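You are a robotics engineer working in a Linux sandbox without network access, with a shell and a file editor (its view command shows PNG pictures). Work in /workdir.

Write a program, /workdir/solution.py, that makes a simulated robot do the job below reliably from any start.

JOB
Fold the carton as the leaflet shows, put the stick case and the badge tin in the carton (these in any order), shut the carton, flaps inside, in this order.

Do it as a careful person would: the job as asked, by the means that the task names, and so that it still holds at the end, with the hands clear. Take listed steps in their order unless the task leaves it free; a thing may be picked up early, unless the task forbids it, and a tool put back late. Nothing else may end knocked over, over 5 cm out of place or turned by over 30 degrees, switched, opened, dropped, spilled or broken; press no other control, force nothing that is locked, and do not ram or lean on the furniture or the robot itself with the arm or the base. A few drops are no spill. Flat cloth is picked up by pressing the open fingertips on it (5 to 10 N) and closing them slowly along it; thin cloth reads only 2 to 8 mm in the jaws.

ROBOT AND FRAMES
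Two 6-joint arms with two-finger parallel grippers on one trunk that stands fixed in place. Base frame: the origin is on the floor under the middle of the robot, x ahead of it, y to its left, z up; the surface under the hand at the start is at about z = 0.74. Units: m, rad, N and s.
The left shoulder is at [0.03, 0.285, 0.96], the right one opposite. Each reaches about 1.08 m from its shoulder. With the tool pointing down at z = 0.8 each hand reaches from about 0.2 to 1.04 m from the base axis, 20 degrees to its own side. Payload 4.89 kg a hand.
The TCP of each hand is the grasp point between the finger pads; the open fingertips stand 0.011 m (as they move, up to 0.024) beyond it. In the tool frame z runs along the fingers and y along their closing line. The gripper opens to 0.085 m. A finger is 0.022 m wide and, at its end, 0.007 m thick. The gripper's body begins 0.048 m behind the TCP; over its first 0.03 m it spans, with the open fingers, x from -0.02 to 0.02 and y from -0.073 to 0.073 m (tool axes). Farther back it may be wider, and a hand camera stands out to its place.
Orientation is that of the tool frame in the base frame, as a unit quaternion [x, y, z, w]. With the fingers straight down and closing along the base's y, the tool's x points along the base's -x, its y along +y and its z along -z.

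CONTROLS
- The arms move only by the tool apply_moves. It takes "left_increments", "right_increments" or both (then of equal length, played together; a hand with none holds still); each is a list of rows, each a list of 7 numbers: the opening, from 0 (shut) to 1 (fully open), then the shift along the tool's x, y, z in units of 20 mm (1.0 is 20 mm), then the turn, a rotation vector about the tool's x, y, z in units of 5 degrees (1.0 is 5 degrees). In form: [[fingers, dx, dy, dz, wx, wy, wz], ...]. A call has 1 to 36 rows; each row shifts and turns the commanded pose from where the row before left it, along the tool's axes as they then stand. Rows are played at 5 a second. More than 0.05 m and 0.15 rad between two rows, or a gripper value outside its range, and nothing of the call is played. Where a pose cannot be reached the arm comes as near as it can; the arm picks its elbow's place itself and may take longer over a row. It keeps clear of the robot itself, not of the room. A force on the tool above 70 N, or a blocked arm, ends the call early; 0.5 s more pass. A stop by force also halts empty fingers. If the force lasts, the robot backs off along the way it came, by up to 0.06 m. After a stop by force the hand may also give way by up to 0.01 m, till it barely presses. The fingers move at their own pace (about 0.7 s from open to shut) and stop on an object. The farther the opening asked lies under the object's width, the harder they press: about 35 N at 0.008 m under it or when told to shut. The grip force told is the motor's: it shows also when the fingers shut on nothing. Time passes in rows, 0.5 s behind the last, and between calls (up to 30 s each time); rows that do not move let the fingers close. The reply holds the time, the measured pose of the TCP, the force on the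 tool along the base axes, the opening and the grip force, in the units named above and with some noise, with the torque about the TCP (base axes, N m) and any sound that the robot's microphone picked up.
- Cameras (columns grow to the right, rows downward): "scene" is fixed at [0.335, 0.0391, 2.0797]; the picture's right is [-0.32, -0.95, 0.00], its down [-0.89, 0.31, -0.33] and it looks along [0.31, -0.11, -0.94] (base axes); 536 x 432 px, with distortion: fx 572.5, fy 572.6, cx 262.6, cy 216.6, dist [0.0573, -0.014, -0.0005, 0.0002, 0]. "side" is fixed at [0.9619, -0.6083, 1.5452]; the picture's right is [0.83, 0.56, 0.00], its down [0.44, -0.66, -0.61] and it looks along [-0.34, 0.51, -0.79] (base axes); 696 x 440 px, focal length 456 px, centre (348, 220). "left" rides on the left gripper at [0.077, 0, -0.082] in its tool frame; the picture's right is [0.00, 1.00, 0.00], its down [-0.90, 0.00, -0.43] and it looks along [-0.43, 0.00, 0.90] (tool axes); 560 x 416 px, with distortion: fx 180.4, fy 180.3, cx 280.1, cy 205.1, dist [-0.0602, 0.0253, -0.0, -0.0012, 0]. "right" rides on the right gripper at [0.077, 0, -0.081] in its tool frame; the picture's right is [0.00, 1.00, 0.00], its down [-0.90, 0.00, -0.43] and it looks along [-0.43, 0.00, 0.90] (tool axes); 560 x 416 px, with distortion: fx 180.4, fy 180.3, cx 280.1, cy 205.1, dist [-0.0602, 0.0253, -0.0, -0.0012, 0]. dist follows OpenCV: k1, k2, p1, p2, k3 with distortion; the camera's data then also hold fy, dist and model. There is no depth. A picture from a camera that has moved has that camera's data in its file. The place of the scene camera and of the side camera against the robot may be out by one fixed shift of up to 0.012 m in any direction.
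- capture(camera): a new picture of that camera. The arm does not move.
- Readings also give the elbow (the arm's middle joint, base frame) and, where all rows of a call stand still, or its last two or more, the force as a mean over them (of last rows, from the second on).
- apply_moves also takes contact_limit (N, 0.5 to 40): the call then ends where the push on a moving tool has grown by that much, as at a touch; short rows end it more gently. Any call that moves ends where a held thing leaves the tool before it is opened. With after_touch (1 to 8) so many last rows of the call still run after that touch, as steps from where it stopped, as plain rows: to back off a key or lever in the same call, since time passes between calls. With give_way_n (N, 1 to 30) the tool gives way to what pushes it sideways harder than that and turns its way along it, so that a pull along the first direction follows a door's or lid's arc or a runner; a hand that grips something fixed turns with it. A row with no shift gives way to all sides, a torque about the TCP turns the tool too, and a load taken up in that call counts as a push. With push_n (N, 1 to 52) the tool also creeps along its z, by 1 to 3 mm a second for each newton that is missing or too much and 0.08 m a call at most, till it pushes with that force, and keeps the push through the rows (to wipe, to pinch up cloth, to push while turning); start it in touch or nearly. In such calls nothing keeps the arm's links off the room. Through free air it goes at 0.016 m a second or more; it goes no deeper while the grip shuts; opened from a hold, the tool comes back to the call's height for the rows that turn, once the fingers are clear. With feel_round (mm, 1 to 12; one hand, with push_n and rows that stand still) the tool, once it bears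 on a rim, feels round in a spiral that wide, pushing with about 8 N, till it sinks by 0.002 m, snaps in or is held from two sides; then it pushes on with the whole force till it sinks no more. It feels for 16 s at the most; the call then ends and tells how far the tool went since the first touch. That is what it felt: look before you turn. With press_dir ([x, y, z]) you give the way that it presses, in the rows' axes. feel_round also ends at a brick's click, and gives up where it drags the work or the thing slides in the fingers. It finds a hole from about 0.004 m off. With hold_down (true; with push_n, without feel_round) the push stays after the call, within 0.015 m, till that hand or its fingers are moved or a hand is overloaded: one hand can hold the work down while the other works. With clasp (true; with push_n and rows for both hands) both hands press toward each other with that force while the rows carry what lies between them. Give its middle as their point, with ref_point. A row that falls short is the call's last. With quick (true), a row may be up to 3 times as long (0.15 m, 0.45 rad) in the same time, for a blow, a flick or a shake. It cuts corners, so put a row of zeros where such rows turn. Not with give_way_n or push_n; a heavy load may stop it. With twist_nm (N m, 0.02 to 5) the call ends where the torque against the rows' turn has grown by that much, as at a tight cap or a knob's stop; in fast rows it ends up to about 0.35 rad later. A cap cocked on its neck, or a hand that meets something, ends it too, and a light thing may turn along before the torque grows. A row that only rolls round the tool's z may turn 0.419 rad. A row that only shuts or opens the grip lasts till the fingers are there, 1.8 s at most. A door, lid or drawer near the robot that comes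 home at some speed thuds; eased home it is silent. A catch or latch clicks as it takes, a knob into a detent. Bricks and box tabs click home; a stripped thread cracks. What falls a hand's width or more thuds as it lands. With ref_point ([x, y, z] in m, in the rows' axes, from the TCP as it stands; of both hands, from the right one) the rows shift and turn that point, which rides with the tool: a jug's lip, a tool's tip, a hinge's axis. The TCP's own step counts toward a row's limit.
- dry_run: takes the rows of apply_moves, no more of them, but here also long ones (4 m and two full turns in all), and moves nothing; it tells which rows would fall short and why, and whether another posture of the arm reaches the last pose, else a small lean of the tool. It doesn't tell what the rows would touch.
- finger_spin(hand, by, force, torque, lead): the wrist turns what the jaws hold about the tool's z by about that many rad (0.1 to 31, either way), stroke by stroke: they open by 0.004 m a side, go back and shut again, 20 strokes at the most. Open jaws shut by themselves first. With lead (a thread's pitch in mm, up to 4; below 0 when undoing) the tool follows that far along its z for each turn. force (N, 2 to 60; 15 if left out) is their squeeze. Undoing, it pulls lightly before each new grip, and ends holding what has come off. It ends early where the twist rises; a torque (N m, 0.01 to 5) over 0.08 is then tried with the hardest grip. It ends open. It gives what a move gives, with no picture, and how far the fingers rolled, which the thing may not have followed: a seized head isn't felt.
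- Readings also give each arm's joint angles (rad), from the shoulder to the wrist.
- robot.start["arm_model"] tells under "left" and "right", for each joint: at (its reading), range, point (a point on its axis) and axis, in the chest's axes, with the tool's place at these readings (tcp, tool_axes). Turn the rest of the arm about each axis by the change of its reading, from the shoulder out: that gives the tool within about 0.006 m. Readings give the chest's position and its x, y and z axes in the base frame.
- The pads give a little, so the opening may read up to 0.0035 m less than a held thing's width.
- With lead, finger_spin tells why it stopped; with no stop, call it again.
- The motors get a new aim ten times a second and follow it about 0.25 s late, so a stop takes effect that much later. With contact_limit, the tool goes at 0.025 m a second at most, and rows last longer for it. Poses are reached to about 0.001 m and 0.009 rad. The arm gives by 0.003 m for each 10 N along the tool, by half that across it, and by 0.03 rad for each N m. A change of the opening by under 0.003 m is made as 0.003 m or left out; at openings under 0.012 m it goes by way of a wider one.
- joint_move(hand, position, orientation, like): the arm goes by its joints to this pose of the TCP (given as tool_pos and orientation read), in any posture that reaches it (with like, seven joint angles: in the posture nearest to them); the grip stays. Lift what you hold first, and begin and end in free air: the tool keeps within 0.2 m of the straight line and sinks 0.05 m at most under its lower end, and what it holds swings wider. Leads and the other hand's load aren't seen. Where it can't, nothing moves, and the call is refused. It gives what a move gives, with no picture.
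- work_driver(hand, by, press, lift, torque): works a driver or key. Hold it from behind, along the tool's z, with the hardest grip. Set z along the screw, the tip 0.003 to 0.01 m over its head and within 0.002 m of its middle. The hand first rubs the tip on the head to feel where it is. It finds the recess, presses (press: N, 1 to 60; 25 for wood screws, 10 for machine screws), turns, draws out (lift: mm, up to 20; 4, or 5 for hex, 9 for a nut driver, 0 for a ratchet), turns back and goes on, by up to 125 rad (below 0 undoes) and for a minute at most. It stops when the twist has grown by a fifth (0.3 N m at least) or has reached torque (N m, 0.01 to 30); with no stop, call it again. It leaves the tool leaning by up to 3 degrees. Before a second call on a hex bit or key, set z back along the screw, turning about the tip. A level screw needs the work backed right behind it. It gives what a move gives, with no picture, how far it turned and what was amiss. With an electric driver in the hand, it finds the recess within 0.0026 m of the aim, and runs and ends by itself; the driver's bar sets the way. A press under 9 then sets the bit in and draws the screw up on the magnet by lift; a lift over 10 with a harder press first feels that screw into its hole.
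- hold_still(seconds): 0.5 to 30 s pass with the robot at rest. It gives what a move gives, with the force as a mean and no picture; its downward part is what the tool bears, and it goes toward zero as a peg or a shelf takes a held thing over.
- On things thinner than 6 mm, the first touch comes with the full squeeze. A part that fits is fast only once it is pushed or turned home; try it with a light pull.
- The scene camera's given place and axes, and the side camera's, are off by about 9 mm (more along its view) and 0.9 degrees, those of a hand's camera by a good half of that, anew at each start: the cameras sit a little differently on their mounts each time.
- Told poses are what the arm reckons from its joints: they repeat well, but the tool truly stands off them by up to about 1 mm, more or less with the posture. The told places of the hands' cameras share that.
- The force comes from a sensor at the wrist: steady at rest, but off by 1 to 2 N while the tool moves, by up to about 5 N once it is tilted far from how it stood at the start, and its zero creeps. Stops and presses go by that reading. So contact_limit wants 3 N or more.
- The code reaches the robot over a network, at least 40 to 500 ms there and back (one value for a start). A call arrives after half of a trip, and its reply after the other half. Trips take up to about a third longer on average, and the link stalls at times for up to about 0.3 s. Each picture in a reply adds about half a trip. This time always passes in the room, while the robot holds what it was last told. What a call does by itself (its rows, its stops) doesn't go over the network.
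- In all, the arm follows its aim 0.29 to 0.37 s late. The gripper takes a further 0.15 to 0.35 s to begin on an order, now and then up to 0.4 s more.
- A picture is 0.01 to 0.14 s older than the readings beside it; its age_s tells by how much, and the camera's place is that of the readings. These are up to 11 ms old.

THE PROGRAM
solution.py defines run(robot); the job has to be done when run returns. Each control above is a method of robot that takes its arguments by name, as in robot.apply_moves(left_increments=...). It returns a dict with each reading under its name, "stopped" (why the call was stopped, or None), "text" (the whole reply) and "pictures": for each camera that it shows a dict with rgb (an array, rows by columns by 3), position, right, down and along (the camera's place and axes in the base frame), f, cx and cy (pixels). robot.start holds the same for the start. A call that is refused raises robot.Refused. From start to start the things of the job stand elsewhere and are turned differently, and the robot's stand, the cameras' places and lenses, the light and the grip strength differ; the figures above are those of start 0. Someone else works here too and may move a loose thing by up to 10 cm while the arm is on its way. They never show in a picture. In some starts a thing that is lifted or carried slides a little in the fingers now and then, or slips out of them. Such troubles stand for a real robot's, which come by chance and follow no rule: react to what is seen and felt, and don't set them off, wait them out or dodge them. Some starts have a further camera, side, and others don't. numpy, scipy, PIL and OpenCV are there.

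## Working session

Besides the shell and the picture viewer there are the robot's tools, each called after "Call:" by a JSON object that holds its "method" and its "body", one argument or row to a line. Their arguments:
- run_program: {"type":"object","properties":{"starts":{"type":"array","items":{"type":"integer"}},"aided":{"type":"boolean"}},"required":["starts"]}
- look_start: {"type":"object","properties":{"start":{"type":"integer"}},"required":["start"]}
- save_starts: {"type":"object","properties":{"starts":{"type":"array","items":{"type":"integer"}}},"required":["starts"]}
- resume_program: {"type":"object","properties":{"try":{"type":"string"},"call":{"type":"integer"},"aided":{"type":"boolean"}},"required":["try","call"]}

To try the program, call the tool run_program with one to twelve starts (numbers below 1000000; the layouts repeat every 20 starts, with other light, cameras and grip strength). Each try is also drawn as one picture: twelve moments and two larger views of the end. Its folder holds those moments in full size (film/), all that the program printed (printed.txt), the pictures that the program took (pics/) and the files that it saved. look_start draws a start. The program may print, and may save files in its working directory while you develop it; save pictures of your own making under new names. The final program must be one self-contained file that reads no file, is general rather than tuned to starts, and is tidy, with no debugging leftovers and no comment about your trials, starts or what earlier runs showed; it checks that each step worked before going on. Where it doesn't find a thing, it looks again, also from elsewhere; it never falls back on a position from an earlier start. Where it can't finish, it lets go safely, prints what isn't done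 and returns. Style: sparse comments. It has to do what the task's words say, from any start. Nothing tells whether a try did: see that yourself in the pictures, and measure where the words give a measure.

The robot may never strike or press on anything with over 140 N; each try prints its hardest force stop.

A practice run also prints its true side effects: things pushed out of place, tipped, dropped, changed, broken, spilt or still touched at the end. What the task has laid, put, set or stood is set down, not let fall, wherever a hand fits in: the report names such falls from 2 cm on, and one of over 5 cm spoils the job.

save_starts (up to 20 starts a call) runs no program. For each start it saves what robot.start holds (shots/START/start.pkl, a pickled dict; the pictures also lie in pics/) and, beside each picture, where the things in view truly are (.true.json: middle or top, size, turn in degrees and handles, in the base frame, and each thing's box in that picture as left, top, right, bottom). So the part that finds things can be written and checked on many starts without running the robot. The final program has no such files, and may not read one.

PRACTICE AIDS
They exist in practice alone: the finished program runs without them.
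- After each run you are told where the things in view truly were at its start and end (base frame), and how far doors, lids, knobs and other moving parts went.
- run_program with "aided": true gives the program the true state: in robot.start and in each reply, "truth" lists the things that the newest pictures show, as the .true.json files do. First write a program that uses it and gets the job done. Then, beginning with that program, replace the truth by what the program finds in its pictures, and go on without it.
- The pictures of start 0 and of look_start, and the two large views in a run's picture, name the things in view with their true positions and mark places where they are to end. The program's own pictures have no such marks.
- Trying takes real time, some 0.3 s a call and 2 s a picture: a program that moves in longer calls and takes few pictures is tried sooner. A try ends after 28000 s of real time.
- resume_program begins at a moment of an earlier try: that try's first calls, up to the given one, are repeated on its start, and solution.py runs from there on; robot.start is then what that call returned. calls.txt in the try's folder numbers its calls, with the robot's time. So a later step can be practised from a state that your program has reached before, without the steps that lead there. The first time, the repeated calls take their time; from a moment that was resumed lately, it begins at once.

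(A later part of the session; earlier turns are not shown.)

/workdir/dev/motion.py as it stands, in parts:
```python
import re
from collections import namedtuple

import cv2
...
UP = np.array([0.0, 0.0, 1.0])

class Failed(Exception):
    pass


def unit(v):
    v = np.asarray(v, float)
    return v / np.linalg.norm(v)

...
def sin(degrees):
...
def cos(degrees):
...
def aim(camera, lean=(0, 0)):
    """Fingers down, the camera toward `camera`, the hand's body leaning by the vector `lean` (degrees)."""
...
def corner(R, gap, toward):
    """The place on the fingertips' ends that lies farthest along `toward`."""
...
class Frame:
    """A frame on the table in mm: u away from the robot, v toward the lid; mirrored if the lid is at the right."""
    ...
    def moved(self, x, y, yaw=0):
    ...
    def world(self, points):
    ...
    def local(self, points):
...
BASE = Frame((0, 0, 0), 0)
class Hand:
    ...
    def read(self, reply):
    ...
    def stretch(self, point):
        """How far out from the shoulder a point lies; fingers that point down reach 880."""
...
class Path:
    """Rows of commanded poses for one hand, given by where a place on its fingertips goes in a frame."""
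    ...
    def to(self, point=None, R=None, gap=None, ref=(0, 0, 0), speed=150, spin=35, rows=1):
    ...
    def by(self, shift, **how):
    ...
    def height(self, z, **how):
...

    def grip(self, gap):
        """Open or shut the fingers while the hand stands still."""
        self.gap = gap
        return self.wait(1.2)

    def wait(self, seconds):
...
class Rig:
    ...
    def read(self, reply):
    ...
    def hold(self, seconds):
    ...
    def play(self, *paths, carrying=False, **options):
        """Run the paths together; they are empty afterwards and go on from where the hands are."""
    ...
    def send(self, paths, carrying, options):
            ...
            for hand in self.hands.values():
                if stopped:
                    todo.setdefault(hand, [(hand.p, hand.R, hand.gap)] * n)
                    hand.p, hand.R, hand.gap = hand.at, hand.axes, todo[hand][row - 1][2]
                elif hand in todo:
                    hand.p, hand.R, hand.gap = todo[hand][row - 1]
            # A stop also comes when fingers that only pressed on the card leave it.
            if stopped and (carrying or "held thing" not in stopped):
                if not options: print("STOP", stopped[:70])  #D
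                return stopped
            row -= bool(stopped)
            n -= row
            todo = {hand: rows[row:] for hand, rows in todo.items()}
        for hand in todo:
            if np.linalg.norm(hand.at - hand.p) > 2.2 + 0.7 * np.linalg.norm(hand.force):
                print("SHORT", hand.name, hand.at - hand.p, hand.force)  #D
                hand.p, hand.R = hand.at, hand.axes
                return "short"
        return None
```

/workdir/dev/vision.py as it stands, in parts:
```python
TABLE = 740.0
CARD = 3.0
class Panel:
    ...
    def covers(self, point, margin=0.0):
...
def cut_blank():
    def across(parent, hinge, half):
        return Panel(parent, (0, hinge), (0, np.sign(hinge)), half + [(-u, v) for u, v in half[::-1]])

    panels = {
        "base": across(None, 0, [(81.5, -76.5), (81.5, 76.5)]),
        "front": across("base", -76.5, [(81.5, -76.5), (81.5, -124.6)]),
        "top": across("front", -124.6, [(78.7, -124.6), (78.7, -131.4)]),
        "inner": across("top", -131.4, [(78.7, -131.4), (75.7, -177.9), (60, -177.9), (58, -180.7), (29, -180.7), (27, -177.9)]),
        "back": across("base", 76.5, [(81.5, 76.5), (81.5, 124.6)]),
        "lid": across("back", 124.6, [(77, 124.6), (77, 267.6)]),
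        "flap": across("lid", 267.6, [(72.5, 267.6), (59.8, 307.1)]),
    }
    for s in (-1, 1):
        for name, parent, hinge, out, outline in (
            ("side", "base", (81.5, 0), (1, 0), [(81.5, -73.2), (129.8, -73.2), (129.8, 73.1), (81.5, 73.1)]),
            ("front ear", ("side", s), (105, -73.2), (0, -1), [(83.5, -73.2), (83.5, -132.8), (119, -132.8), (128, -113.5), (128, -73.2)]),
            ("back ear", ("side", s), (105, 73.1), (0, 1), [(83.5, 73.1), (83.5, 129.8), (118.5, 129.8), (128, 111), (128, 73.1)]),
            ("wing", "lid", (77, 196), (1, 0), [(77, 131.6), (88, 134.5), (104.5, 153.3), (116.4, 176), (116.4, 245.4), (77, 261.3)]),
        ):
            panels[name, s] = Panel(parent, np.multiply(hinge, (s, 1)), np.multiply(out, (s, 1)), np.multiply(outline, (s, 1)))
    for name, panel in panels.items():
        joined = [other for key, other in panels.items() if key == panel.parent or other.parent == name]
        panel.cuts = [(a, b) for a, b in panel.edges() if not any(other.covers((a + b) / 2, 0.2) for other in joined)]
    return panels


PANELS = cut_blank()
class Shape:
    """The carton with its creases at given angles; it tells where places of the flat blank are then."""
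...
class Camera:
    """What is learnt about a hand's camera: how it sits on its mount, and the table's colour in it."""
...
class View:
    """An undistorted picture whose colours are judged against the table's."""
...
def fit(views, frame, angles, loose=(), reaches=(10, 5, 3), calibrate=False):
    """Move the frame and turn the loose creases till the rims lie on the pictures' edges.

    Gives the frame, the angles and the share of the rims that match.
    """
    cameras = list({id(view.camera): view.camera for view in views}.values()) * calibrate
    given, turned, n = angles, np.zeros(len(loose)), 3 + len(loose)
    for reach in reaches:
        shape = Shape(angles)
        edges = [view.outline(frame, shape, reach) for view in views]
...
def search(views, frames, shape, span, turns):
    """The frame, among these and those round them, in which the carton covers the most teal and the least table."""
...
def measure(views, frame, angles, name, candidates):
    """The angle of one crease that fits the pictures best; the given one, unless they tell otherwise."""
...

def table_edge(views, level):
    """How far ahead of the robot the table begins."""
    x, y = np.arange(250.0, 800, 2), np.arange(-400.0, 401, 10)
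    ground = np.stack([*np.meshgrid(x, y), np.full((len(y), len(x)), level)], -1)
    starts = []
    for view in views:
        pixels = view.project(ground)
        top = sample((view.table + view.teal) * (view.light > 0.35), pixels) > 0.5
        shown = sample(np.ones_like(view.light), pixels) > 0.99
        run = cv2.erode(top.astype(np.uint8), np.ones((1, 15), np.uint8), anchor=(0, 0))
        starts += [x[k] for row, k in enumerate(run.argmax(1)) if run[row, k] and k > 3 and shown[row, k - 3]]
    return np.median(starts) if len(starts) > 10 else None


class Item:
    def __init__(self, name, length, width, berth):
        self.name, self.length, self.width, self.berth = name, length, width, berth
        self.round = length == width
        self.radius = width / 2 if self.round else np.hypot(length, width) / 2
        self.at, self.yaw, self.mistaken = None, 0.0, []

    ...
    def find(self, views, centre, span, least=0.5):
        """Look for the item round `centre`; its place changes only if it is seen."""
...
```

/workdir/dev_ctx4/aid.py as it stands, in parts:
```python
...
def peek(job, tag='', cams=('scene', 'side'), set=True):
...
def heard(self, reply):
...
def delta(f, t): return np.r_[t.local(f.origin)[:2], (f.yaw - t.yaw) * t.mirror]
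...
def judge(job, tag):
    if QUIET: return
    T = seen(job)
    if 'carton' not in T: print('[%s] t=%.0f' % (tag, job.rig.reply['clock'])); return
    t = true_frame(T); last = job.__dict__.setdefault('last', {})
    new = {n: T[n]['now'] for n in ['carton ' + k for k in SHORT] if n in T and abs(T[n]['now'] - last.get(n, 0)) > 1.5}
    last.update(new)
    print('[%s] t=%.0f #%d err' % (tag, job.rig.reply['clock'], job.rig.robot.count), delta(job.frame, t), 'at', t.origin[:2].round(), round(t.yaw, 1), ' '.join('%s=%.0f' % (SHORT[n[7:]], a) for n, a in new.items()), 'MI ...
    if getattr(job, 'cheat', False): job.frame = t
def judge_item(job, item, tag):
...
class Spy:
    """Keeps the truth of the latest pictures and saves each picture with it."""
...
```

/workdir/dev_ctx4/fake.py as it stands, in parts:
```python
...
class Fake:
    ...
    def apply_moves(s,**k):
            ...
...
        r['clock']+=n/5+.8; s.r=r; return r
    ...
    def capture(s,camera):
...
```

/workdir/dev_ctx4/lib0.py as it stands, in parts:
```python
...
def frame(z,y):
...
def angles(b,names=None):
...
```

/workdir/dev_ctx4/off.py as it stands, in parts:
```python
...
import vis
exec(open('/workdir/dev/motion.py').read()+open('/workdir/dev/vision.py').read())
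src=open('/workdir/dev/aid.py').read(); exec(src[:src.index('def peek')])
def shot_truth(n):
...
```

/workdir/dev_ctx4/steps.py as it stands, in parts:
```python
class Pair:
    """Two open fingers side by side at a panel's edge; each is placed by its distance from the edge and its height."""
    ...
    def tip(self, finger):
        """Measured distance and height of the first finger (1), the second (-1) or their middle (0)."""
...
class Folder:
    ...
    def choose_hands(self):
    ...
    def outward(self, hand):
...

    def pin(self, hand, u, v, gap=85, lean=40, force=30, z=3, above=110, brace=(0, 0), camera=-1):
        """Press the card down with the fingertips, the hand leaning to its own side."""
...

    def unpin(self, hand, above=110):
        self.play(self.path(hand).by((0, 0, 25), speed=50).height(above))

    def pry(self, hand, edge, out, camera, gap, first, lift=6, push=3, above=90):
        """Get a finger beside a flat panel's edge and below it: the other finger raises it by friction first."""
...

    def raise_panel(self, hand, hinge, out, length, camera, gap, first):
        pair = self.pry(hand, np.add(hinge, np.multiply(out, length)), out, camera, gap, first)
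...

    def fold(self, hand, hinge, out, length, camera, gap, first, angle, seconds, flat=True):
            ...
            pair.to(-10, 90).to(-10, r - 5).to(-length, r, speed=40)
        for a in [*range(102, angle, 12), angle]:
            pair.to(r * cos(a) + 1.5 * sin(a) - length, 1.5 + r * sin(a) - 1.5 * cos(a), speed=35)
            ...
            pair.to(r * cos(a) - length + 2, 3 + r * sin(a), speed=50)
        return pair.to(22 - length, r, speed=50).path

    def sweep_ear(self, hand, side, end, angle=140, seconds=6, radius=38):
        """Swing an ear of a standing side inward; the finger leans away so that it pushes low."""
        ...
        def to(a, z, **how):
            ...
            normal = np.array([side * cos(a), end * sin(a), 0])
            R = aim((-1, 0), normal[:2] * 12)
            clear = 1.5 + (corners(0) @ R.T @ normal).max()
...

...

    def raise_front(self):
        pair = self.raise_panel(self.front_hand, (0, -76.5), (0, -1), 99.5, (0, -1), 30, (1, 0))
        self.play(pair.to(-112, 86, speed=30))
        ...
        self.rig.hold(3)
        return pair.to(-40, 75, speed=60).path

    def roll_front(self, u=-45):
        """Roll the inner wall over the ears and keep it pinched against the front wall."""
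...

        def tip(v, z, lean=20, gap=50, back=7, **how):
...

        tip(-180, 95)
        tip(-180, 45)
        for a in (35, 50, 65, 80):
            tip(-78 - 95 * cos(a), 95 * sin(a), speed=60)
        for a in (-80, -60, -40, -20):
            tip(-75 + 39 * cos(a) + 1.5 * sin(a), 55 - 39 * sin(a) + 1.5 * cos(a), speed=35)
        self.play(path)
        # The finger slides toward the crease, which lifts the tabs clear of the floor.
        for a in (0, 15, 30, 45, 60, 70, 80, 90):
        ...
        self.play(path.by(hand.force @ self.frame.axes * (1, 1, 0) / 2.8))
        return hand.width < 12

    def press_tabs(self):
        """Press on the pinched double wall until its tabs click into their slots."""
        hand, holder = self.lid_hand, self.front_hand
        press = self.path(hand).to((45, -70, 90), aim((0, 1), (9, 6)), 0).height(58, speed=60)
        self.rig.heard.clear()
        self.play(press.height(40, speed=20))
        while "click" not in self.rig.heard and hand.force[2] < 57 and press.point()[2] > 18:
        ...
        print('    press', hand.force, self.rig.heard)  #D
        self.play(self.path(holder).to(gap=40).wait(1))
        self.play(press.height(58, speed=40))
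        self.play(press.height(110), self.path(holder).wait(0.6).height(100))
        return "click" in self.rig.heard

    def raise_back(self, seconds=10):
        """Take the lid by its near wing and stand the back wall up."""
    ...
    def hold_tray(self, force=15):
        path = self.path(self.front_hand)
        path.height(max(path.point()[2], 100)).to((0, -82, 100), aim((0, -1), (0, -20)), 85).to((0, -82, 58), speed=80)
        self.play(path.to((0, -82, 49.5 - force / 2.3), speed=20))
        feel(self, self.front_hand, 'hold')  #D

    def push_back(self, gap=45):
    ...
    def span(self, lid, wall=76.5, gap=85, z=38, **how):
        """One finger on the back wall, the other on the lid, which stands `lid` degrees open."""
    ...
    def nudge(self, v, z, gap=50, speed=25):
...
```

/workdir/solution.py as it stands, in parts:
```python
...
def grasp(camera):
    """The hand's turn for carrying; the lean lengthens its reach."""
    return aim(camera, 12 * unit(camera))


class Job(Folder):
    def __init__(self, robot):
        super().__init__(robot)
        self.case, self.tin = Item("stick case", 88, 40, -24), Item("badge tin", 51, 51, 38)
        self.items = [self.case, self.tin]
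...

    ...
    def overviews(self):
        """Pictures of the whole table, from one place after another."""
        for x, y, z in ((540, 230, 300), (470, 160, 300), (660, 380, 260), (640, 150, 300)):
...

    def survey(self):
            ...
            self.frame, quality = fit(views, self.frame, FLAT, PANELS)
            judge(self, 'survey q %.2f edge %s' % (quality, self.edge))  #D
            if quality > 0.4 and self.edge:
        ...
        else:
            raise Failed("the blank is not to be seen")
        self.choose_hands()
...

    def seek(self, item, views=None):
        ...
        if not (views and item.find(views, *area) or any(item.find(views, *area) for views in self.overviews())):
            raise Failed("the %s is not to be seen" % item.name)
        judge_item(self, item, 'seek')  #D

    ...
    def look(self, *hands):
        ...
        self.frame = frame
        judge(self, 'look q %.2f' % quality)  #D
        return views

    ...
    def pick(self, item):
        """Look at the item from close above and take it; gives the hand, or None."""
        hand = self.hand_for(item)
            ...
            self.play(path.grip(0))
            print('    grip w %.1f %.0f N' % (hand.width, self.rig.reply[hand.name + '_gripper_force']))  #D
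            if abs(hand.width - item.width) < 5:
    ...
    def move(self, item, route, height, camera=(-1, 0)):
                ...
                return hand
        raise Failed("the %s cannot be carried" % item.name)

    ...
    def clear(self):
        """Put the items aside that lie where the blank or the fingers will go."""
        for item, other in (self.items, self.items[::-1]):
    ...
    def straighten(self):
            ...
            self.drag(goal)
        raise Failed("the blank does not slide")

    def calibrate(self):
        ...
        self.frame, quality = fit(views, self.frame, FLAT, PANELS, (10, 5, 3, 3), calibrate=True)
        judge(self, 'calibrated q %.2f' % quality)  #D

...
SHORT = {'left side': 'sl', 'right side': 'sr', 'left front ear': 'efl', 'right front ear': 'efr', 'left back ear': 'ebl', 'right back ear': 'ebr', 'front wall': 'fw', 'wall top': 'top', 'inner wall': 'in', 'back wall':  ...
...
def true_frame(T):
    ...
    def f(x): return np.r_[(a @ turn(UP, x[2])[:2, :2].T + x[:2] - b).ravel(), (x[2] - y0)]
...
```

```bash
cd /workdir && python3 - <<'EOF'
def edit(fn,pairs):
    s=open(fn).read()
    for a,b in pairs:
        assert s.count(a)==1,(fn,s.count(a),a); s=s.replace(a,b)
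    open(fn,'w').write(s)
edit('dev/motion.py',[('''class Failed(Exception):
    pass
''','''class Failed(Exception):
    """A step cannot be done."""


class Blocked(Exception):
    """A hand has met something that it did not expect."""
'''),
('''                if not options: print("STOP", stopped[:70])  #D
                return stopped
''','''                if not options: print("STOP", stopped[:70])  #D
                if not carrying and not options:
                    raise Blocked(stopped)
                return stopped
'''),
('''    def grip(self, gap):''','''    def above(self, z, **how):
        return self.height(max(self.point()[2], z), **how)

    def grip(self, gap):'''),
('print("SHORT", hand.name, hand.at - hand.p, hand.force)  #D','print("SHORT", hand.name, "at", hand.p.round(), hand.at - hand.p, hand.force, sys._getframe(2).f_code.co_name)  #D'),
("import re\n","import re\nimport sys  #D\n"),
])
s=open('dev/steps.py').read()
import re
s=re.sub(r"\.height\(max\((?:pair\.)?path\.point\(\)\[2\], (\w+)\)\)",r".above(\1)",s)
open('dev/steps.py','w').write(s)
a=s.index("    def pin(self"); b=s.index("    def unpin(")
s=s[:a]+'''    def other(self, hand):
        return self.front_hand if hand is self.lid_hand else self.lid_hand

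    def pin(self, hand, u, v, lean, force=45, camera=1, brace=0):
        """Press the card down with the fingertips, the hand leaning to its own side."""
        s = self.outward(hand)
        R = aim((0, s * camera), (0, s * lean))
        low = corner(R, 36, -UP)
        path = self.path(hand).above(110).to((u, v + s * 10, 110), R, 36, low)
        self.play(path.to((u, v, 70), ref=low).wait(0.2))
        if self.play(path.to((u, v, 8), ref=low), contact_limit=10) not in (None, "short"):
            return False
        self.play(path.to((u, v, 5), ref=low).wait(0.4))
        idle = hand.force
        self.play(path.to((u - force / 14, v, CARD - force / 2.3), ref=low, speed=25))
        self.play(path.by(((hand.force - idle) @ self.frame.axes + (brace, 0, 0)) * (1, 1, 0) / 2.8))
        return True

'''+s[b:]
a=s.index("    def raise_panel("); b=s.index("        for a in [*range(102, angle, 12), angle]:")
s=s[:a]+'''    def raise_panel(self, hand, now, hinge, out, length, camera, gap, first):
        """Stand a panel upright that is at `now` degrees."""
        edge = np.add(hinge, np.multiply(out, length))
        if now < 15:
            pair = self.pry(hand, edge, out, camera, gap, first)
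        else:
            pair = Pair(self.path(hand).above(110), edge, out, camera, gap, first)
            pair.to(8, 110).to(8, max(length * sin(now) - 16, 1), speed=60)
        for a, behind in ((30, 5), (40, 0), (50, 0)):
            x = length * (cos(a) - 1) - 3.5
            if a > now:
                pair.to(x + behind, length * sin(a) - 6, x, length * sin(a) - 6, speed=30)
        for a in (65, 78, 90):
            pair.to(length * (cos(a) - 1), length - 12, speed=40)
        return pair

    def fold(self, hand, now, hinge, out, length, camera, gap, first, angle, seconds):
        """Bend a panel over to `angle` and keep it there a while; card springs back by almost half."""
        pair, r = self.raise_panel(hand, now, hinge, out, length, camera, gap, first), length - 12
'''+s[b:]
open('dev/steps.py','w').write(s)
edit('dev/steps.py',[
("        return pair.to(22 - length, r, speed=50).path\n","        self.play(pair.to(22 - length, r, speed=50).path.height(90))\n"),
("R = aim((-1, 0), normal[:2] * 12)","R = aim((-1, 0), normal[:2] * (6 if side > 0 else 12, 12))"),
('''    def raise_front(self):
        pair = self.raise_panel(self.front_hand, (0, -76.5), (0, -1), 99.5, (0, -1), 30, (1, 0))''','''    def raise_front(self, now):
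        pair = self.raise_panel(self.front_hand, now, (0, -76.5), (0, -1), 99.5, (0, -1), 30, (1, 0))'''),
("        return pair.to(-40, 75, speed=60).path\n","        self.play(pair.to(-40, 75, speed=60).path.height(95))\n"),
("    def roll_front(self, u=-45):","    def roll_front(self, hooked, u=-45):"),
('''        tip(-180, 95)
        tip(-180, 45)
        for a in (35, 50, 65, 80):
            tip(-78 - 95 * cos(a), 95 * sin(a), speed=60)
        for a in (-80, -60, -40, -20):
            tip(-75 + 39 * cos(a) + 1.5 * sin(a), 55 - 39 * sin(a) + 1.5 * cos(a), speed=35)
        self.play(path)
''','''        if hooked:
            tip(-90, 160, 45, 85, 0)
            tip(-70, 88, 45, 85, 0, speed=80)
            tip(-19, 88, 45, 85, 0, speed=40)
        else:
            tip(-180, 95)
            tip(-180, 45)
            for a in (35, 50, 65, 80):
                tip(-78 - 95 * cos(a), 95 * sin(a), speed=60)
            for a in (-80, -60, -40, -20):
                tip(-75 + 39 * cos(a) + 1.5 * sin(a), 55 - 39 * sin(a) + 1.5 * cos(a), speed=35)
        self.play(path)
'''),
("        return hand.width < 12\n","        return hand.width < 13\n"),
("        self.rig.heard.clear()\n",""),
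('''        self.play(self.path(holder).to(gap=40).wait(1))
        self.play(press.height(58, speed=40))
        self.play(press.height(110), self.path(holder).wait(0.6).height(100))
        return "click" in self.rig.heard
''','''        self.play(self.path(holder).grip(40))
        self.play(press.height(58, speed=40))
        self.play(press.height(110), self.path(holder).wait(0.6).height(100))
'''),
("hand, holder = self.lid_hand, self.front_hand\n        press","hand, holder = self.lid_hand, self.front_hand\n        press"),
('''        path = self.path(self.front_hand)
        path.above(100).to((0, -82, 100), aim((0, -1), (0, -20)), 85).to((0, -82, 58), speed=80)
        self.play(path.to((0, -82, 49.5 - force / 2.3), speed=20))
''','''        """Seat the double wall once more, then hold the tray down by it."""
        path = self.path(self.front_hand).above(100).to((0, -72, 100), aim((0, -1)), 85).height(58, speed=80)
        self.play(path.height(39, speed=20).wait(1).height(60, speed=30))
        self.play(path.to((0, -82, 60), aim((0, -1), (0, -20))).height(49.5 - force / 2.3, speed=20))
'''),
])
EOF
cat > dev/job.py <<'EOF'


SIDES = (-1, 1)
TRAY = ["front", "top", "inner"] + [(name, s) for name in ("side", "front ear") for s in SIDES]


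def grasp(camera):
    """The hand's turn for carrying; the lean lengthens its reach."""
    return aim(camera, 12 * unit(camera))


class Job(Folder):
    def __init__(self, robot):
        super().__init__(robot)
        self.case, self.tin = Item("stick case", 88, 40, -24), Item("badge tin", 51, 51, 38)
        self.items = [self.case, self.tin]
        self.angles, self.locked, self.load_held = {}, False, None
        self.cameras = {name: Camera() for name in self.rig.hands}
        for name, camera in self.cameras.items():
            View(robot.start["pictures"][name], camera)

    # Looking

    def snap(self, *hands):
        self.rig.hold(0.5)
        names = [hand.name for hand in hands] or self.cameras
        return [View(self.rig.robot.capture(camera=name)["pictures"][name], self.cameras[name]) for name in names]

    def overviews(self):
        """Pictures of the whole table, from one place after another."""
        for x, y, z in ((540, 230, 300), (470, 160, 300), (660, 380, 260), (640, 150, 300)):
            self.play(*(Path(hand, BASE).above(TABLE + 200).to((x, hand.side * y, TABLE + z), aim((-1, 0)), 85)
                        for hand in self.rig.hands.values()))
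            yield self.snap()

    def survey(self):
        for views in self.overviews():
            self.edge = table_edge(views)
            self.frame = search(views, [Frame((680, 0, TABLE), 0, m) for m in (1, -1)], Shape({}), 240, 70)
            self.frame, _, quality = fit(views, self.frame, {})
            judge(self, 'survey q %.2f edge %s' % (quality, self.edge))  #D
            if quality > 0.4 and self.edge:
                break
        else:
            raise Failed("the blank is not to be seen")
        self.choose_hands()
        for item in self.items:
            self.seek(item, views)

    def seek(self, item, views=None):
        area = (self.edge + 240, 0), (240, 620)
        if not (views and item.find(views, *area) or any(item.find(views, *area) for views in self.overviews())):
            raise Failed("the %s is not to be seen" % item.name)
        judge_item(self, item, 'seek')  #D

    def watch(self, hand):
        """The way to where a hand sees its half of the carton."""
        v, z = -140, 130
        if hand is self.lid_hand:
            v, z = 290 if self.locked else 240, 200 if self.angles.get("back") else 130
        path = Path(hand, Frame((self.edge + 160, *self.frame.origin[1:]), 0, self.frame.mirror))
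        return path.above(z - 30).to((-20, v, z), aim((-1, 0)), 85)

    def view(self, *hands):
        hands = hands or (self.front_hand, self.lid_hand)
        self.play(*map(self.watch, hands))
        return self.snap(*hands)

    def locate(self, views):
        """Bring the carton's frame and angles up to date, if it shows in these pictures."""
        loose = [name for name, angle in self.angles.items() if angle and not (self.locked and name in TRAY)]
        best = fit(views, self.frame, self.angles, loose)
        if best[2] < 0.6:
            again = fit(views, search(views, [self.frame], Shape(self.angles), 140, 40), self.angles, loose)
            best = max(best, again, key=lambda result: result[2])
        if best[2] > 0.4:
            self.frame, self.angles, _ = best
        judge(self, 'look q %.2f' % best[2])  #D
        return best[2] > 0.4

    def look(self, expected=None):
        """Find the carton and the items with both hands' cameras, and measure the creases that were just worked."""
        expected = expected or {}
        for views in itertools.chain([self.view()], self.overviews()):
            for _ in range(2 if expected else 1):
                self.angles.update(expected)
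                for name in expected:
                    self.angles[name] = measure(views, self.frame, self.angles, name, np.arange(-21, 136, 3))
                found = self.locate(views)
            if found:
                for item in self.items:
                    item.find(views, item.at, (120, 120), 0.6)
                return
        raise Failed("the carton is not to be seen")

    # Carrying

    def hand_for(self, item):
        return self.lid_hand if (item.at[1] - self.frame.origin[1]) * self.frame.mirror > 100 else self.front_hand

    def holds(self, hand, item):
        return abs(hand.width - item.width) < 5

    def pick(self, item):
        """Look at the item from close above and take it; gives the hand, or None."""
        hand = self.hand_for(item)
        path = Path(hand, BASE)
        camera = np.array([-1.0, 0]) if item.round else -np.sign(cos(item.yaw)) * np.array([cos(item.yaw), sin(item.yaw)])
        for _ in range(4):
            expected = item.at
            path.above(TABLE + 100).to((*item.at[:2], path.point()[2]), grasp(camera), 85)
            self.play(path.height(TABLE + 90))
            seen = item.find(self.snap(hand), item.at, (140, 140), 0.42)
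            judge_item(self, item, 'close')  #D
            if not seen:
                item.mistaken.append(item.at)
                self.seek(item)
                return None
            if not item.round:
                along = np.array([cos(item.yaw), sin(item.yaw)])
                camera = along * np.sign(along @ camera)
            if np.linalg.norm(item.at - expected) < 25:
                break
        self.play(path.to((*item.at[:2], TABLE + 60), grasp(camera), item.width + 26, speed=100))
        if not self.play(path.height(TABLE + 8.5), contact_limit=8):
            self.play(path.grip(0))
            print('    grip w %.1f %.0f N' % (hand.width, self.rig.reply[hand.name + '_gripper_force']))  #D
            if self.holds(hand, item):
                return hand
        self.release(hand, item)
        return None

    def release(self, hand, item):
        self.play(self.path(hand).grip(item.width + 14).above(90, speed=100))

    def carry(self, hand, item, places, R):
        """Carry the item along these places and lower it at the last; False if it is lost or meets something high."""
        path = self.path(hand).height(places[0][2], speed=60)
        for place in places:
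            path.to(place, R, speed=120)
        if self.play(path.wait(0.4), carrying=True) not in (None, "short") or not self.holds(hand, item):
            return False
        self.play(path.height(-2), carrying=True, contact_limit=4)
        return self.holds(hand, item) and path.point()[2] < 16

    def move(self, item, route, camera=(-1, 0)):
        """Take the item along a route in the carton's frame and set it down at its end; gives the hand."""
        for _ in range(6):
            hand = self.pick(item)
            if not hand:
                continue
            path = self.path(hand)
            places = route(*path.point()[:2])
            R = min((grasp(camera), grasp(np.negative(camera))), key=lambda R: R[0, 0] - R[:, 0] @ path.R[:, 0])
            done = self.carry(hand, item, places, R)
            if not done and self.holds(hand, item):
                self.carry(hand, item, [(*self.path(hand).point()[:2], 70), (*path.point()[:2], 70)], path.R)
            item.at, item.yaw = np.array([*hand.at[:2], TABLE + 12]), np.degrees(np.arctan2(hand.axes[1, 0], hand.axes[0, 0]))
            self.release(hand, item)
            if done:
                return hand
            print('    carry failed', hand.width)  #D
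            self.look()
        raise Failed("the %s cannot be carried" % item.name)

    # Making room

    def goal(self):
        """Where the blank is best folded: square to the table's edge, and in reach of both hands."""
        mirror, x = self.frame.mirror, self.edge + 158
        least = max(270 - np.sqrt(max(875 ** 2 - (x + 123) ** 2, 200 ** 2)), -110)
        return Frame((x, max(least, min(self.frame.origin[1] * mirror, -20)) * mirror, TABLE), 0, mirror)

    def in_the_way(self, at, radius):
        goal = self.goal()
        shift = goal.origin - self.frame.origin
        passing = [self.frame.moved(*shift[:2] * k, -self.frame.yaw * k).local(at) for k in np.linspace(0, 1, 6)]
        blank = any(panel.covers(place[:2], radius + 10) for panel in PANELS.values() for place in passing)
        u, v, _ = goal.local(at)
        return blank or (abs(u) < 175 + radius and -220 - radius < v < 345 + radius)

    def clear(self):
        """Put the items aside that lie where the blank or the fingers will go."""
        for item, other in (self.items, self.items[::-1]):
            if self.in_the_way(item.at, item.radius) and not item.staged:
                side = self.outward(self.hand_for(item)) * self.frame.mirror
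                places = [np.array([self.edge + x, side * y, TABLE + 12]) for y in range(380, 540, 30) for x in (170, 260, 90)]
                free = [p for p in places if not self.in_the_way(p, item.radius + 20) and np.linalg.norm(p - other.at) > 140]
                place = (*self.frame.local((free or places[-1:])[0])[:2], 66 if self.angles else 28)
                self.move(item, lambda u, v: [place], -self.frame.axes[0, :2])
                self.look()

    def drag(self, goal):
        """Slide the carton toward `goal` with the fingertips of both hands on it; they slip a little."""
        def handy(hand, v):
            point = self.frame.world((0, v, 0))
            return 40 < point[0] - self.edge < 330 and hand.stretch(point) < 865

        flat = {self.front_hand: [0] if self.angles else range(-160, -39, 10),
                self.lid_hand: range(215 if self.locked else 285, 124, -10)}
        spots = {hand: next((v for v in places if handy(hand, v)), places[-1]) for hand, places in flat.items()}
        self.play(*(self.path(hand).to((0, v, 70), aim((-1, 0)), 36).to((0, v, 8)).to((0, v, -2.5), speed=20) for hand, v in spots.items()))
        paths = [self.path(hand) for hand in spots]
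        start, shift, yaw = self.frame, 1.1 * (goal.origin - self.frame.origin), 1.2 * (goal.yaw - self.frame.yaw)
        n = int(max(np.linalg.norm(shift) / 8, abs(yaw) / 1.8)) + 2
        for k in np.arange(1, n + 1) / n:
            for path in paths:
                path.frame = start.moved(*shift[:2] * k, yaw * k)
                path.to()
        self.play(*(path.wait(0.4).height(60) for path in paths))
        self.frame = goal

    def arrange(self, slack):
        """Clear the room round the carton and slide it to its place, unless it is near enough."""
        for _ in range(7):
            self.clear()
            goal = self.goal()
            u, v, _ = np.abs(goal.local(self.frame.origin))
            if max(u / 6, v / 12, abs(self.frame.yaw) / 2.5) < slack:
                return
            self.drag(goal)
            self.look()
        raise Failed("the blank does not slide")

    def prepare(self):
        self.survey()
        self.look()
        self.arrange(1)
        # Seeing the blank with the wrists turned three ways tells how the cameras sit.
        for _ in range(3):
            views = []
            for toward in (1, 0, -1):
                R = aim((abs(toward) - 1, toward))
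                self.play(*(self.path(hand).to((0, 50 + self.outward(hand) * 160, 110), R, 85) for hand in self.rig.hands.values()))
                views += self.snap()
            self.frame, _, quality = fit(views, self.frame, {}, reaches=(10, 5, 3, 3), calibrate=True)
            judge(self, 'calibrated q %.2f' % quality)  #D
            if quality > 0.7:
                return
            for camera in self.cameras.values():
                camera.error = np.zeros(6)
            self.look()
            self.arrange(1)

    # Folding

    def secure(self, hand, *place, **how):
        """Pin the carton with one hand, and see with the other that it is where it was thought to be."""
        for _ in range(4):
            self.arrange(2.2)
            before = self.frame
            if self.pin(hand, *place, **how) and self.locate(self.view(self.other(hand))):
                if np.linalg.norm(self.frame.origin - before.origin) < 8:
                    return
            self.unpin(hand)
            self.look()
        raise Failed("the carton cannot be held down")

    def attempt(self, work, *arguments):
        try:
            work(*arguments)
        except Blocked:
            self.let_go()

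    def let_go(self):
        for hand in self.rig.hands.values():
            path = Path(hand, BASE).grip(max(hand.gap, hand.width + 14 if hand.width < 70 else 85, 30))
            self.play(path.by((0, 0, 25), speed=50).above(TABLE + 130, speed=80), carrying=True)

    def crease(self, names, expected, least, work):
        """Work at these creases till the pictures show that they keep their angles."""
        for _ in range(4):
            todo = [name for name in names if self.angles.get(name, 0) < least]
            if not todo:
                return
            self.attempt(work, todo)
            self.look({name: expected for name in todo})
            print('   ', {name: round(self.angles[name]) for name in todo})  #D
        if any(self.angles[name] < least for name in names):
            raise Failed("a panel does not stay up: %s" % (todo[0],))

    def fold_sides(self):
        def work(names):
            s = names[0][1]
            self.secure(self.front_hand, -s * 12, -52, 40, camera=-1, brace=s * 3)
            self.fold(self.lid_hand, self.angles.get(names[0], 0), (s * 81.5, 30), (s, 0), 48.3, (-1, 0), 36, (0, 1), 153, 10)
            self.unpin(self.front_hand)
            self.angles.update({("front ear", s): -10, ("back ear", s): -10})

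        for s in SIDES:
            self.crease([("side", s)], 86, 68, work)

    def fold_ears(self):
        def back(names):
            self.secure(self.front_hand, -12, -52, 40, camera=-1)
            for _, s in names:
                self.sweep_ear(self.lid_hand, s, 1)
            self.unpin(self.front_hand)

        def front(names):
            self.secure(self.lid_hand, 0, 30, 28)
            for _, s in names:
                self.sweep_ear(self.front_hand, s, -1)
            self.unpin(self.lid_hand)

        for name, work in (("back ear", back), ("front ear", front)):
            self.crease([(name, s) for s in SIDES], 80, 55, work)

    def fold_front(self):
        def stand(_):
            self.secure(self.lid_hand, 0, 30, 28)
            self.raise_front(self.angles.get("front", 0))
            self.unpin(self.lid_hand)

        def roll():
            self.secure(self.lid_hand, 0, 30, 28)
            self.rig.heard.clear()
            pinched = self.roll_front(self.angles.get("top", 0) + self.angles.get("inner", 0) > 40)
            self.unpin(self.lid_hand)
            if pinched:
                self.press_tabs()
            else:
                self.let_go()

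        self.crease(["front"], 50, 30, stand)
        for _ in range(4):
            self.attempt(roll)
            self.locked = "click" in self.rig.heard
            if self.locked:
                self.angles.update({name: 90 for name in TRAY})
            self.look({"front": 90} if self.locked else {"front": 52, "top": 55, "inner": 50})
            print('   ', {name: round(self.angles[name]) for name in TRAY[:3]})  #D
            if self.angles["front"] > 78:
                self.locked = True
                self.angles.update({name: 90 for name in TRAY})
                return
            self.locked = False
        raise Failed("the tabs do not go into their slots")

    def fold_lid(self):
        def flap(_):
            self.secure(self.front_hand, 0, 142, 25)
            self.fold(self.lid_hand, self.angles.get("flap", 0), (0, 267.6), (0, 1), 39.5, (0, 1), 50, (1, 0), 103, 2)
            self.unpin(self.front_hand)

        def wing(names):
            s = names[0][1]
            self.secure(self.front_hand, -s * 25, 142, 25)
            self.fold(self.lid_hand, self.angles.get(names[0], 0), (s * 77, 212), (s, 0), 39.4, (-1, 0), 36, (0, 1), 165, 6)
            self.unpin(self.front_hand)

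        # The flap is only half creased: its spring against the front wall keeps the lid shut.
        self.crease(["flap"], 54, 35, flap)
        for s in SIDES:
            self.crease([("wing", s)], 93, 70, wing)

    def fold_back(self):
        def work(_):
            self.secure(self.front_hand, 25, 0, 22, force=35)
            self.raise_back()
            self.unpin(self.front_hand)

        # What lies beyond the lid is fetched while the lid is flat, so that it need not be carried high.
        for item in self.items:
            if self.hand_for(item) is self.lid_hand:
                near = -15 if not any(other.staged for other in self.items) else 85
                self.move(item, lambda u, v: [(152, max(v, near), 28), (152, near, 28)])
                item.staged = True
                self.look()
        self.crease(["back"], 40, 22, work)

    # Filling and shutting

    def berthed(self, item):
        u, v, _ = self.frame.local(item.at)
        return abs(u - item.berth) < 11 and abs(v) < 16 and (item.round or abs(cos(item.yaw - self.frame.yaw)) < 0.25)

    def load(self, item):
        def route(u, v):
            near = min(190 / np.hypot(u, v), 1)
            return [(u * near, v * near, 28 if near < 1 else 66), (u * near, v * near, 66), (item.berth, 0, 66)]

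        for _ in range(4):
            hand = self.move(item, route, (-1, 0) if item.round else (0, -1))
            self.play(self.path(hand).grip(85))
            views = self.snap(hand)
            self.look()
            seen = item.find(views, item.at, (100, 100), 0.42)
            judge_item(self, item, 'loaded')  #D
            if seen and self.berthed(item):
                return
        raise Failed("the %s does not lie in the carton" % item.name)

    def shut(self):
        F, L = self.front_hand, self.lid_hand
        self.hold_tray()
        self.push_back()
        self.span(30, gap=45, z=28)
        self.span(28, z=28)
        self.play(self.path(F).by((0, 0, 10), speed=20).by((0, -35, 0), speed=40))
        peek(self, 'free', ('scene',), False)  #D
        self.nudge(-110, 90)
        self.span(20, z=28)
        for v, z in ((-86, 85), (-74, 76), (-67, 68), (-63, 60)):
            self.nudge(v, z)
        peek(self, 'nudged', ('scene',), False)  #D
        self.span(14, z=28)
        self.span(10, z=28)
        self.nudge(-110, 70)
        for lid in (5, 0, -4):
            self.span(lid, z=28)
        self.play(self.path(L).by((0, 5, 0), speed=10).by((0, 0, 10), speed=10).height(200))
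        self.angles.update({"flap": 88, **{(name, s): 90 for name in ("wing", "back ear") for s in SIDES}})
        self.look({"back": 90, "lid": 92})
        print('   ', {name: round(self.angles[name]) for name in ('back', 'lid', 'flap')})  #D


def run(robot):
    robot = Spy(robot)  #D
    job = Job(robot)
    steps = [("finding the blank and making room for it", job.prepare),
             ("folding the sides up", job.fold_sides),
             ("folding the ears in", job.fold_ears),
             ("rolling the front wall over the ears", job.fold_front),
             ("creasing the lid's flap and wings", job.fold_lid),
             ("folding the back wall up", job.fold_back),
             ("putting the stick case in", lambda: job.load(job.case)),
             ("putting the badge tin in", lambda: job.load(job.tin)),
             ("shutting the carton", job.shut)]
    try:
        while steps:
            print('==', steps[0][0])  #D
            steps[0][1]()
            steps.pop(0)
    except (Failed, Blocked, robot.Refused) as trouble:
        print("Stopped: %s. Not done: %s." % (trouble, "; ".join(name for name, _ in steps)))
        job.let_go()
EOF
python3 - <<'EOF'
def edit(fn,pairs):
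    s=open(fn).read()
    for a,b in pairs:
        assert s.count(a)==1,(fn,s.count(a),a); s=s.replace(a,b)
    open(fn,'w').write(s)
edit('/workdir/dev/vision.py',[("def table_edge(views, level):","def table_edge(views):"),("len(x)), level)], -1)","len(x)), TABLE)], -1)"),
("self.at, self.yaw, self.mistaken = None, 0.0, []","self.at, self.yaw, self.mistaken, self.staged = None, 0.0, [], False")])
edit('/workdir/dev/motion.py',[("import re\n","import itertools\nimport re\n")])
edit('/workdir/dev/aid.py',[("""    print('[%s] t=%.0f #%d err' % (tag, job.rig.reply['clock'], job.rig.robot.count), delta(job.frame, t), 'at', t.origin[:2].round(), round(t.yaw, 1),""","""    line = ('[%s] t=%.0f #%d err' % (tag, job.rig.reply['clock'], job.rig.robot.count), delta(job.frame, t), 'at', t.origin[:2].round(), round(t.yaw, 1))
    print(*line,""")])
EOF
cd /workdir; echo "" > dev/none.py; ./mk none.py; cat dev/fake.py
```

```text
import sys, pickle, glob, json, importlib.util, numpy as np
from scipy.spatial.transform import Rotation as Rot
sys.path.insert(0,'/workdir/dev'); from kin import Kin
class Fake:
    class Refused(Exception): pass
    def __init__(s,n):
        s.start=pickle.load(open(f'/workdir/shots/{n}/start.pkl','rb')); s.r=dict(s.start); s.n=n; s.first=True; s.calls=0
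        s.kin={h:Kin(s.start['arm_model'][h]) for h in('left','right')}; s.q={h:s.kin[h].at for h in s.kin}
    def apply_moves(s,**k):
        s.first=False; s.calls+=1; r=dict(s.r,stopped=None); n=0
        for h in('left','right'):
            rows=k.get(h+'_increments')
            if not rows: continue
            n=len(rows); assert n<=36
            p=np.array(r[h+'_tool_pos']); R=Rot.from_quat(r[h+'_orientation']).as_matrix(); bad=0
            for w in rows:
                assert np.linalg.norm(w[1:4])*.02<=.05 and np.radians(np.linalg.norm(w[4:])*5)<=.15,w
                p=p+R@np.array(w[1:4])*.02; R=R@Rot.from_rotvec(np.radians(np.array(w[4:])*5)).as_matrix()
                s.q[h],e=s.kin[h].ik(p,R,s.q[h]); bad=max(bad,e)
            if bad>1e-3 or s.q[h][2]<0.2 or abs(np.sin(s.q[h][4]))<.25: print('    REACH',h,round(bad*1000),p.round(3),s.q[h].round(1))
            r[h+'_tool_pos']=p; r[h+'_orientation']=Rot.from_matrix(R).as_quat(); r[h+'_grip_width']=w[0]*.085; r[h+'_gripper_force']=0
        r['clock']+=n/5+.8; s.r=r; return r
    def hold_still(s,seconds): s.r['clock']+=seconds; return s.r
    def capture(s,camera):
        if not s.first: return {'truth':[], 'pictures':{camera:s.start['pictures'][camera]}}
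        T=json.load(open(glob.glob(f'/workdir/shots/{s.n}/pics/*{camera}.true.json')[0]))
        return {'truth':T if isinstance(T,list) else T.get('things',T),'pictures':{camera:s.start['pictures'][camera]}}
if __name__=='__main__':
    sp=importlib.util.spec_from_file_location('sol','/workdir/solution.py'); m=importlib.util.module_from_spec(sp); sp.loader.exec_module(m)
    m.feel=lambda *a,**k:None
    for n in sys.argv[1:]: f=Fake(int(n)); m.run(f); print('calls',f.calls,'t',f.r['clock'])
```

```bash
cd /workdir && cat > dev/fake2.py <<'EOF'
import sys; sys.path.insert(0,'/workdir/dev'); from fake import *
sp=importlib.util.spec_from_file_location('sol','/workdir/solution.py'); m=importlib.util.module_from_spec(sp); sp.loader.exec_module(m)
m.feel=m.peek=m.judge=m.judge_item=lambda *a,**k:None
m.Spy=lambda r:r
_p=print; m.print=lambda *a,**k: _p(*a) if re.search('CLEAR|Stopped|SHORT',str(a[0])) else (m.__dict__.update(STEP=a[-1]) if a[0]=='==' else None)
import re,fake
fake.print=lambda *a: _p(*a,getattr(m,'STEP','')[:22])
def survey(j):
    T={}
    for c in('scene','left','right'): T.update({t['name']:t for t in j.rig.robot.capture(c)['truth']})
    j.frame=m.true_frame(T); j.choose_hands()
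    vs=[m.View(j.rig.robot.start['pictures'][c],j.cameras[c]) for c in j.cameras]; j.edge=min(m.table_edge([v]) or 999 for v in vs)+float(__import__('os').environ.get('DX',0)); print('edge',j.edge)
    for it in j.items: it.at=np.array(T[it.name]['centre'])*1000; it.yaw=T[it.name]['yaw']
    next(j.overviews())
m.Job.survey=survey; m.Job.snap=lambda j,*h:[]
m.fit=lambda v,f,a,*b,**k:(f,a,1); m.Item.find=lambda *a,**k:True; m.measure=lambda v,f,a,n,c:a[n]
_am=Fake.apply_moves
def am(s,**k):
    r=_am(s,**k); r['heard']=None
    for h in('left','right'):
        w=round(r[h+'_grip_width']*1000)
        if w==0 and getattr(m,'CARRY',0): r[h+'_grip_width']=m.CARRY/1000
    return r
Fake.apply_moves=am
_pt=m.Job.press_tabs
def pt(j): _pt(j); j.rig.heard.add('click')
m.Job.press_tabs=pt
_mv=m.Job.move
def mv(j,item,*a):
    m.CARRY=item.width; r=_mv(j,item,*a); m.CARRY=0; return r
m.Job.move=mv
for n in sys.argv[1:]:
    print('#####',n,end=' '); f=Fake(int(n)); m.run(f); print('calls',f.calls,'t',round(f.r['clock']))
EOF
python3 dev/fake2.py 0 4 7 10 11 17 18 2>&1 | cut -c1-150 | head -80
```

```text
##### 0 edge 508.0
calls 232 t 615
##### 4 edge 558.0
calls 241 t 645
##### 7 edge 558.0
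calls 240 t 636
##### 10 edge 550.0
calls 240 t 635
##### 11 edge 552.0
calls 240 t 631
##### 17 edge 364.0
calls 240 t 638
##### 18 edge 508.0
calls 241 t 640
```

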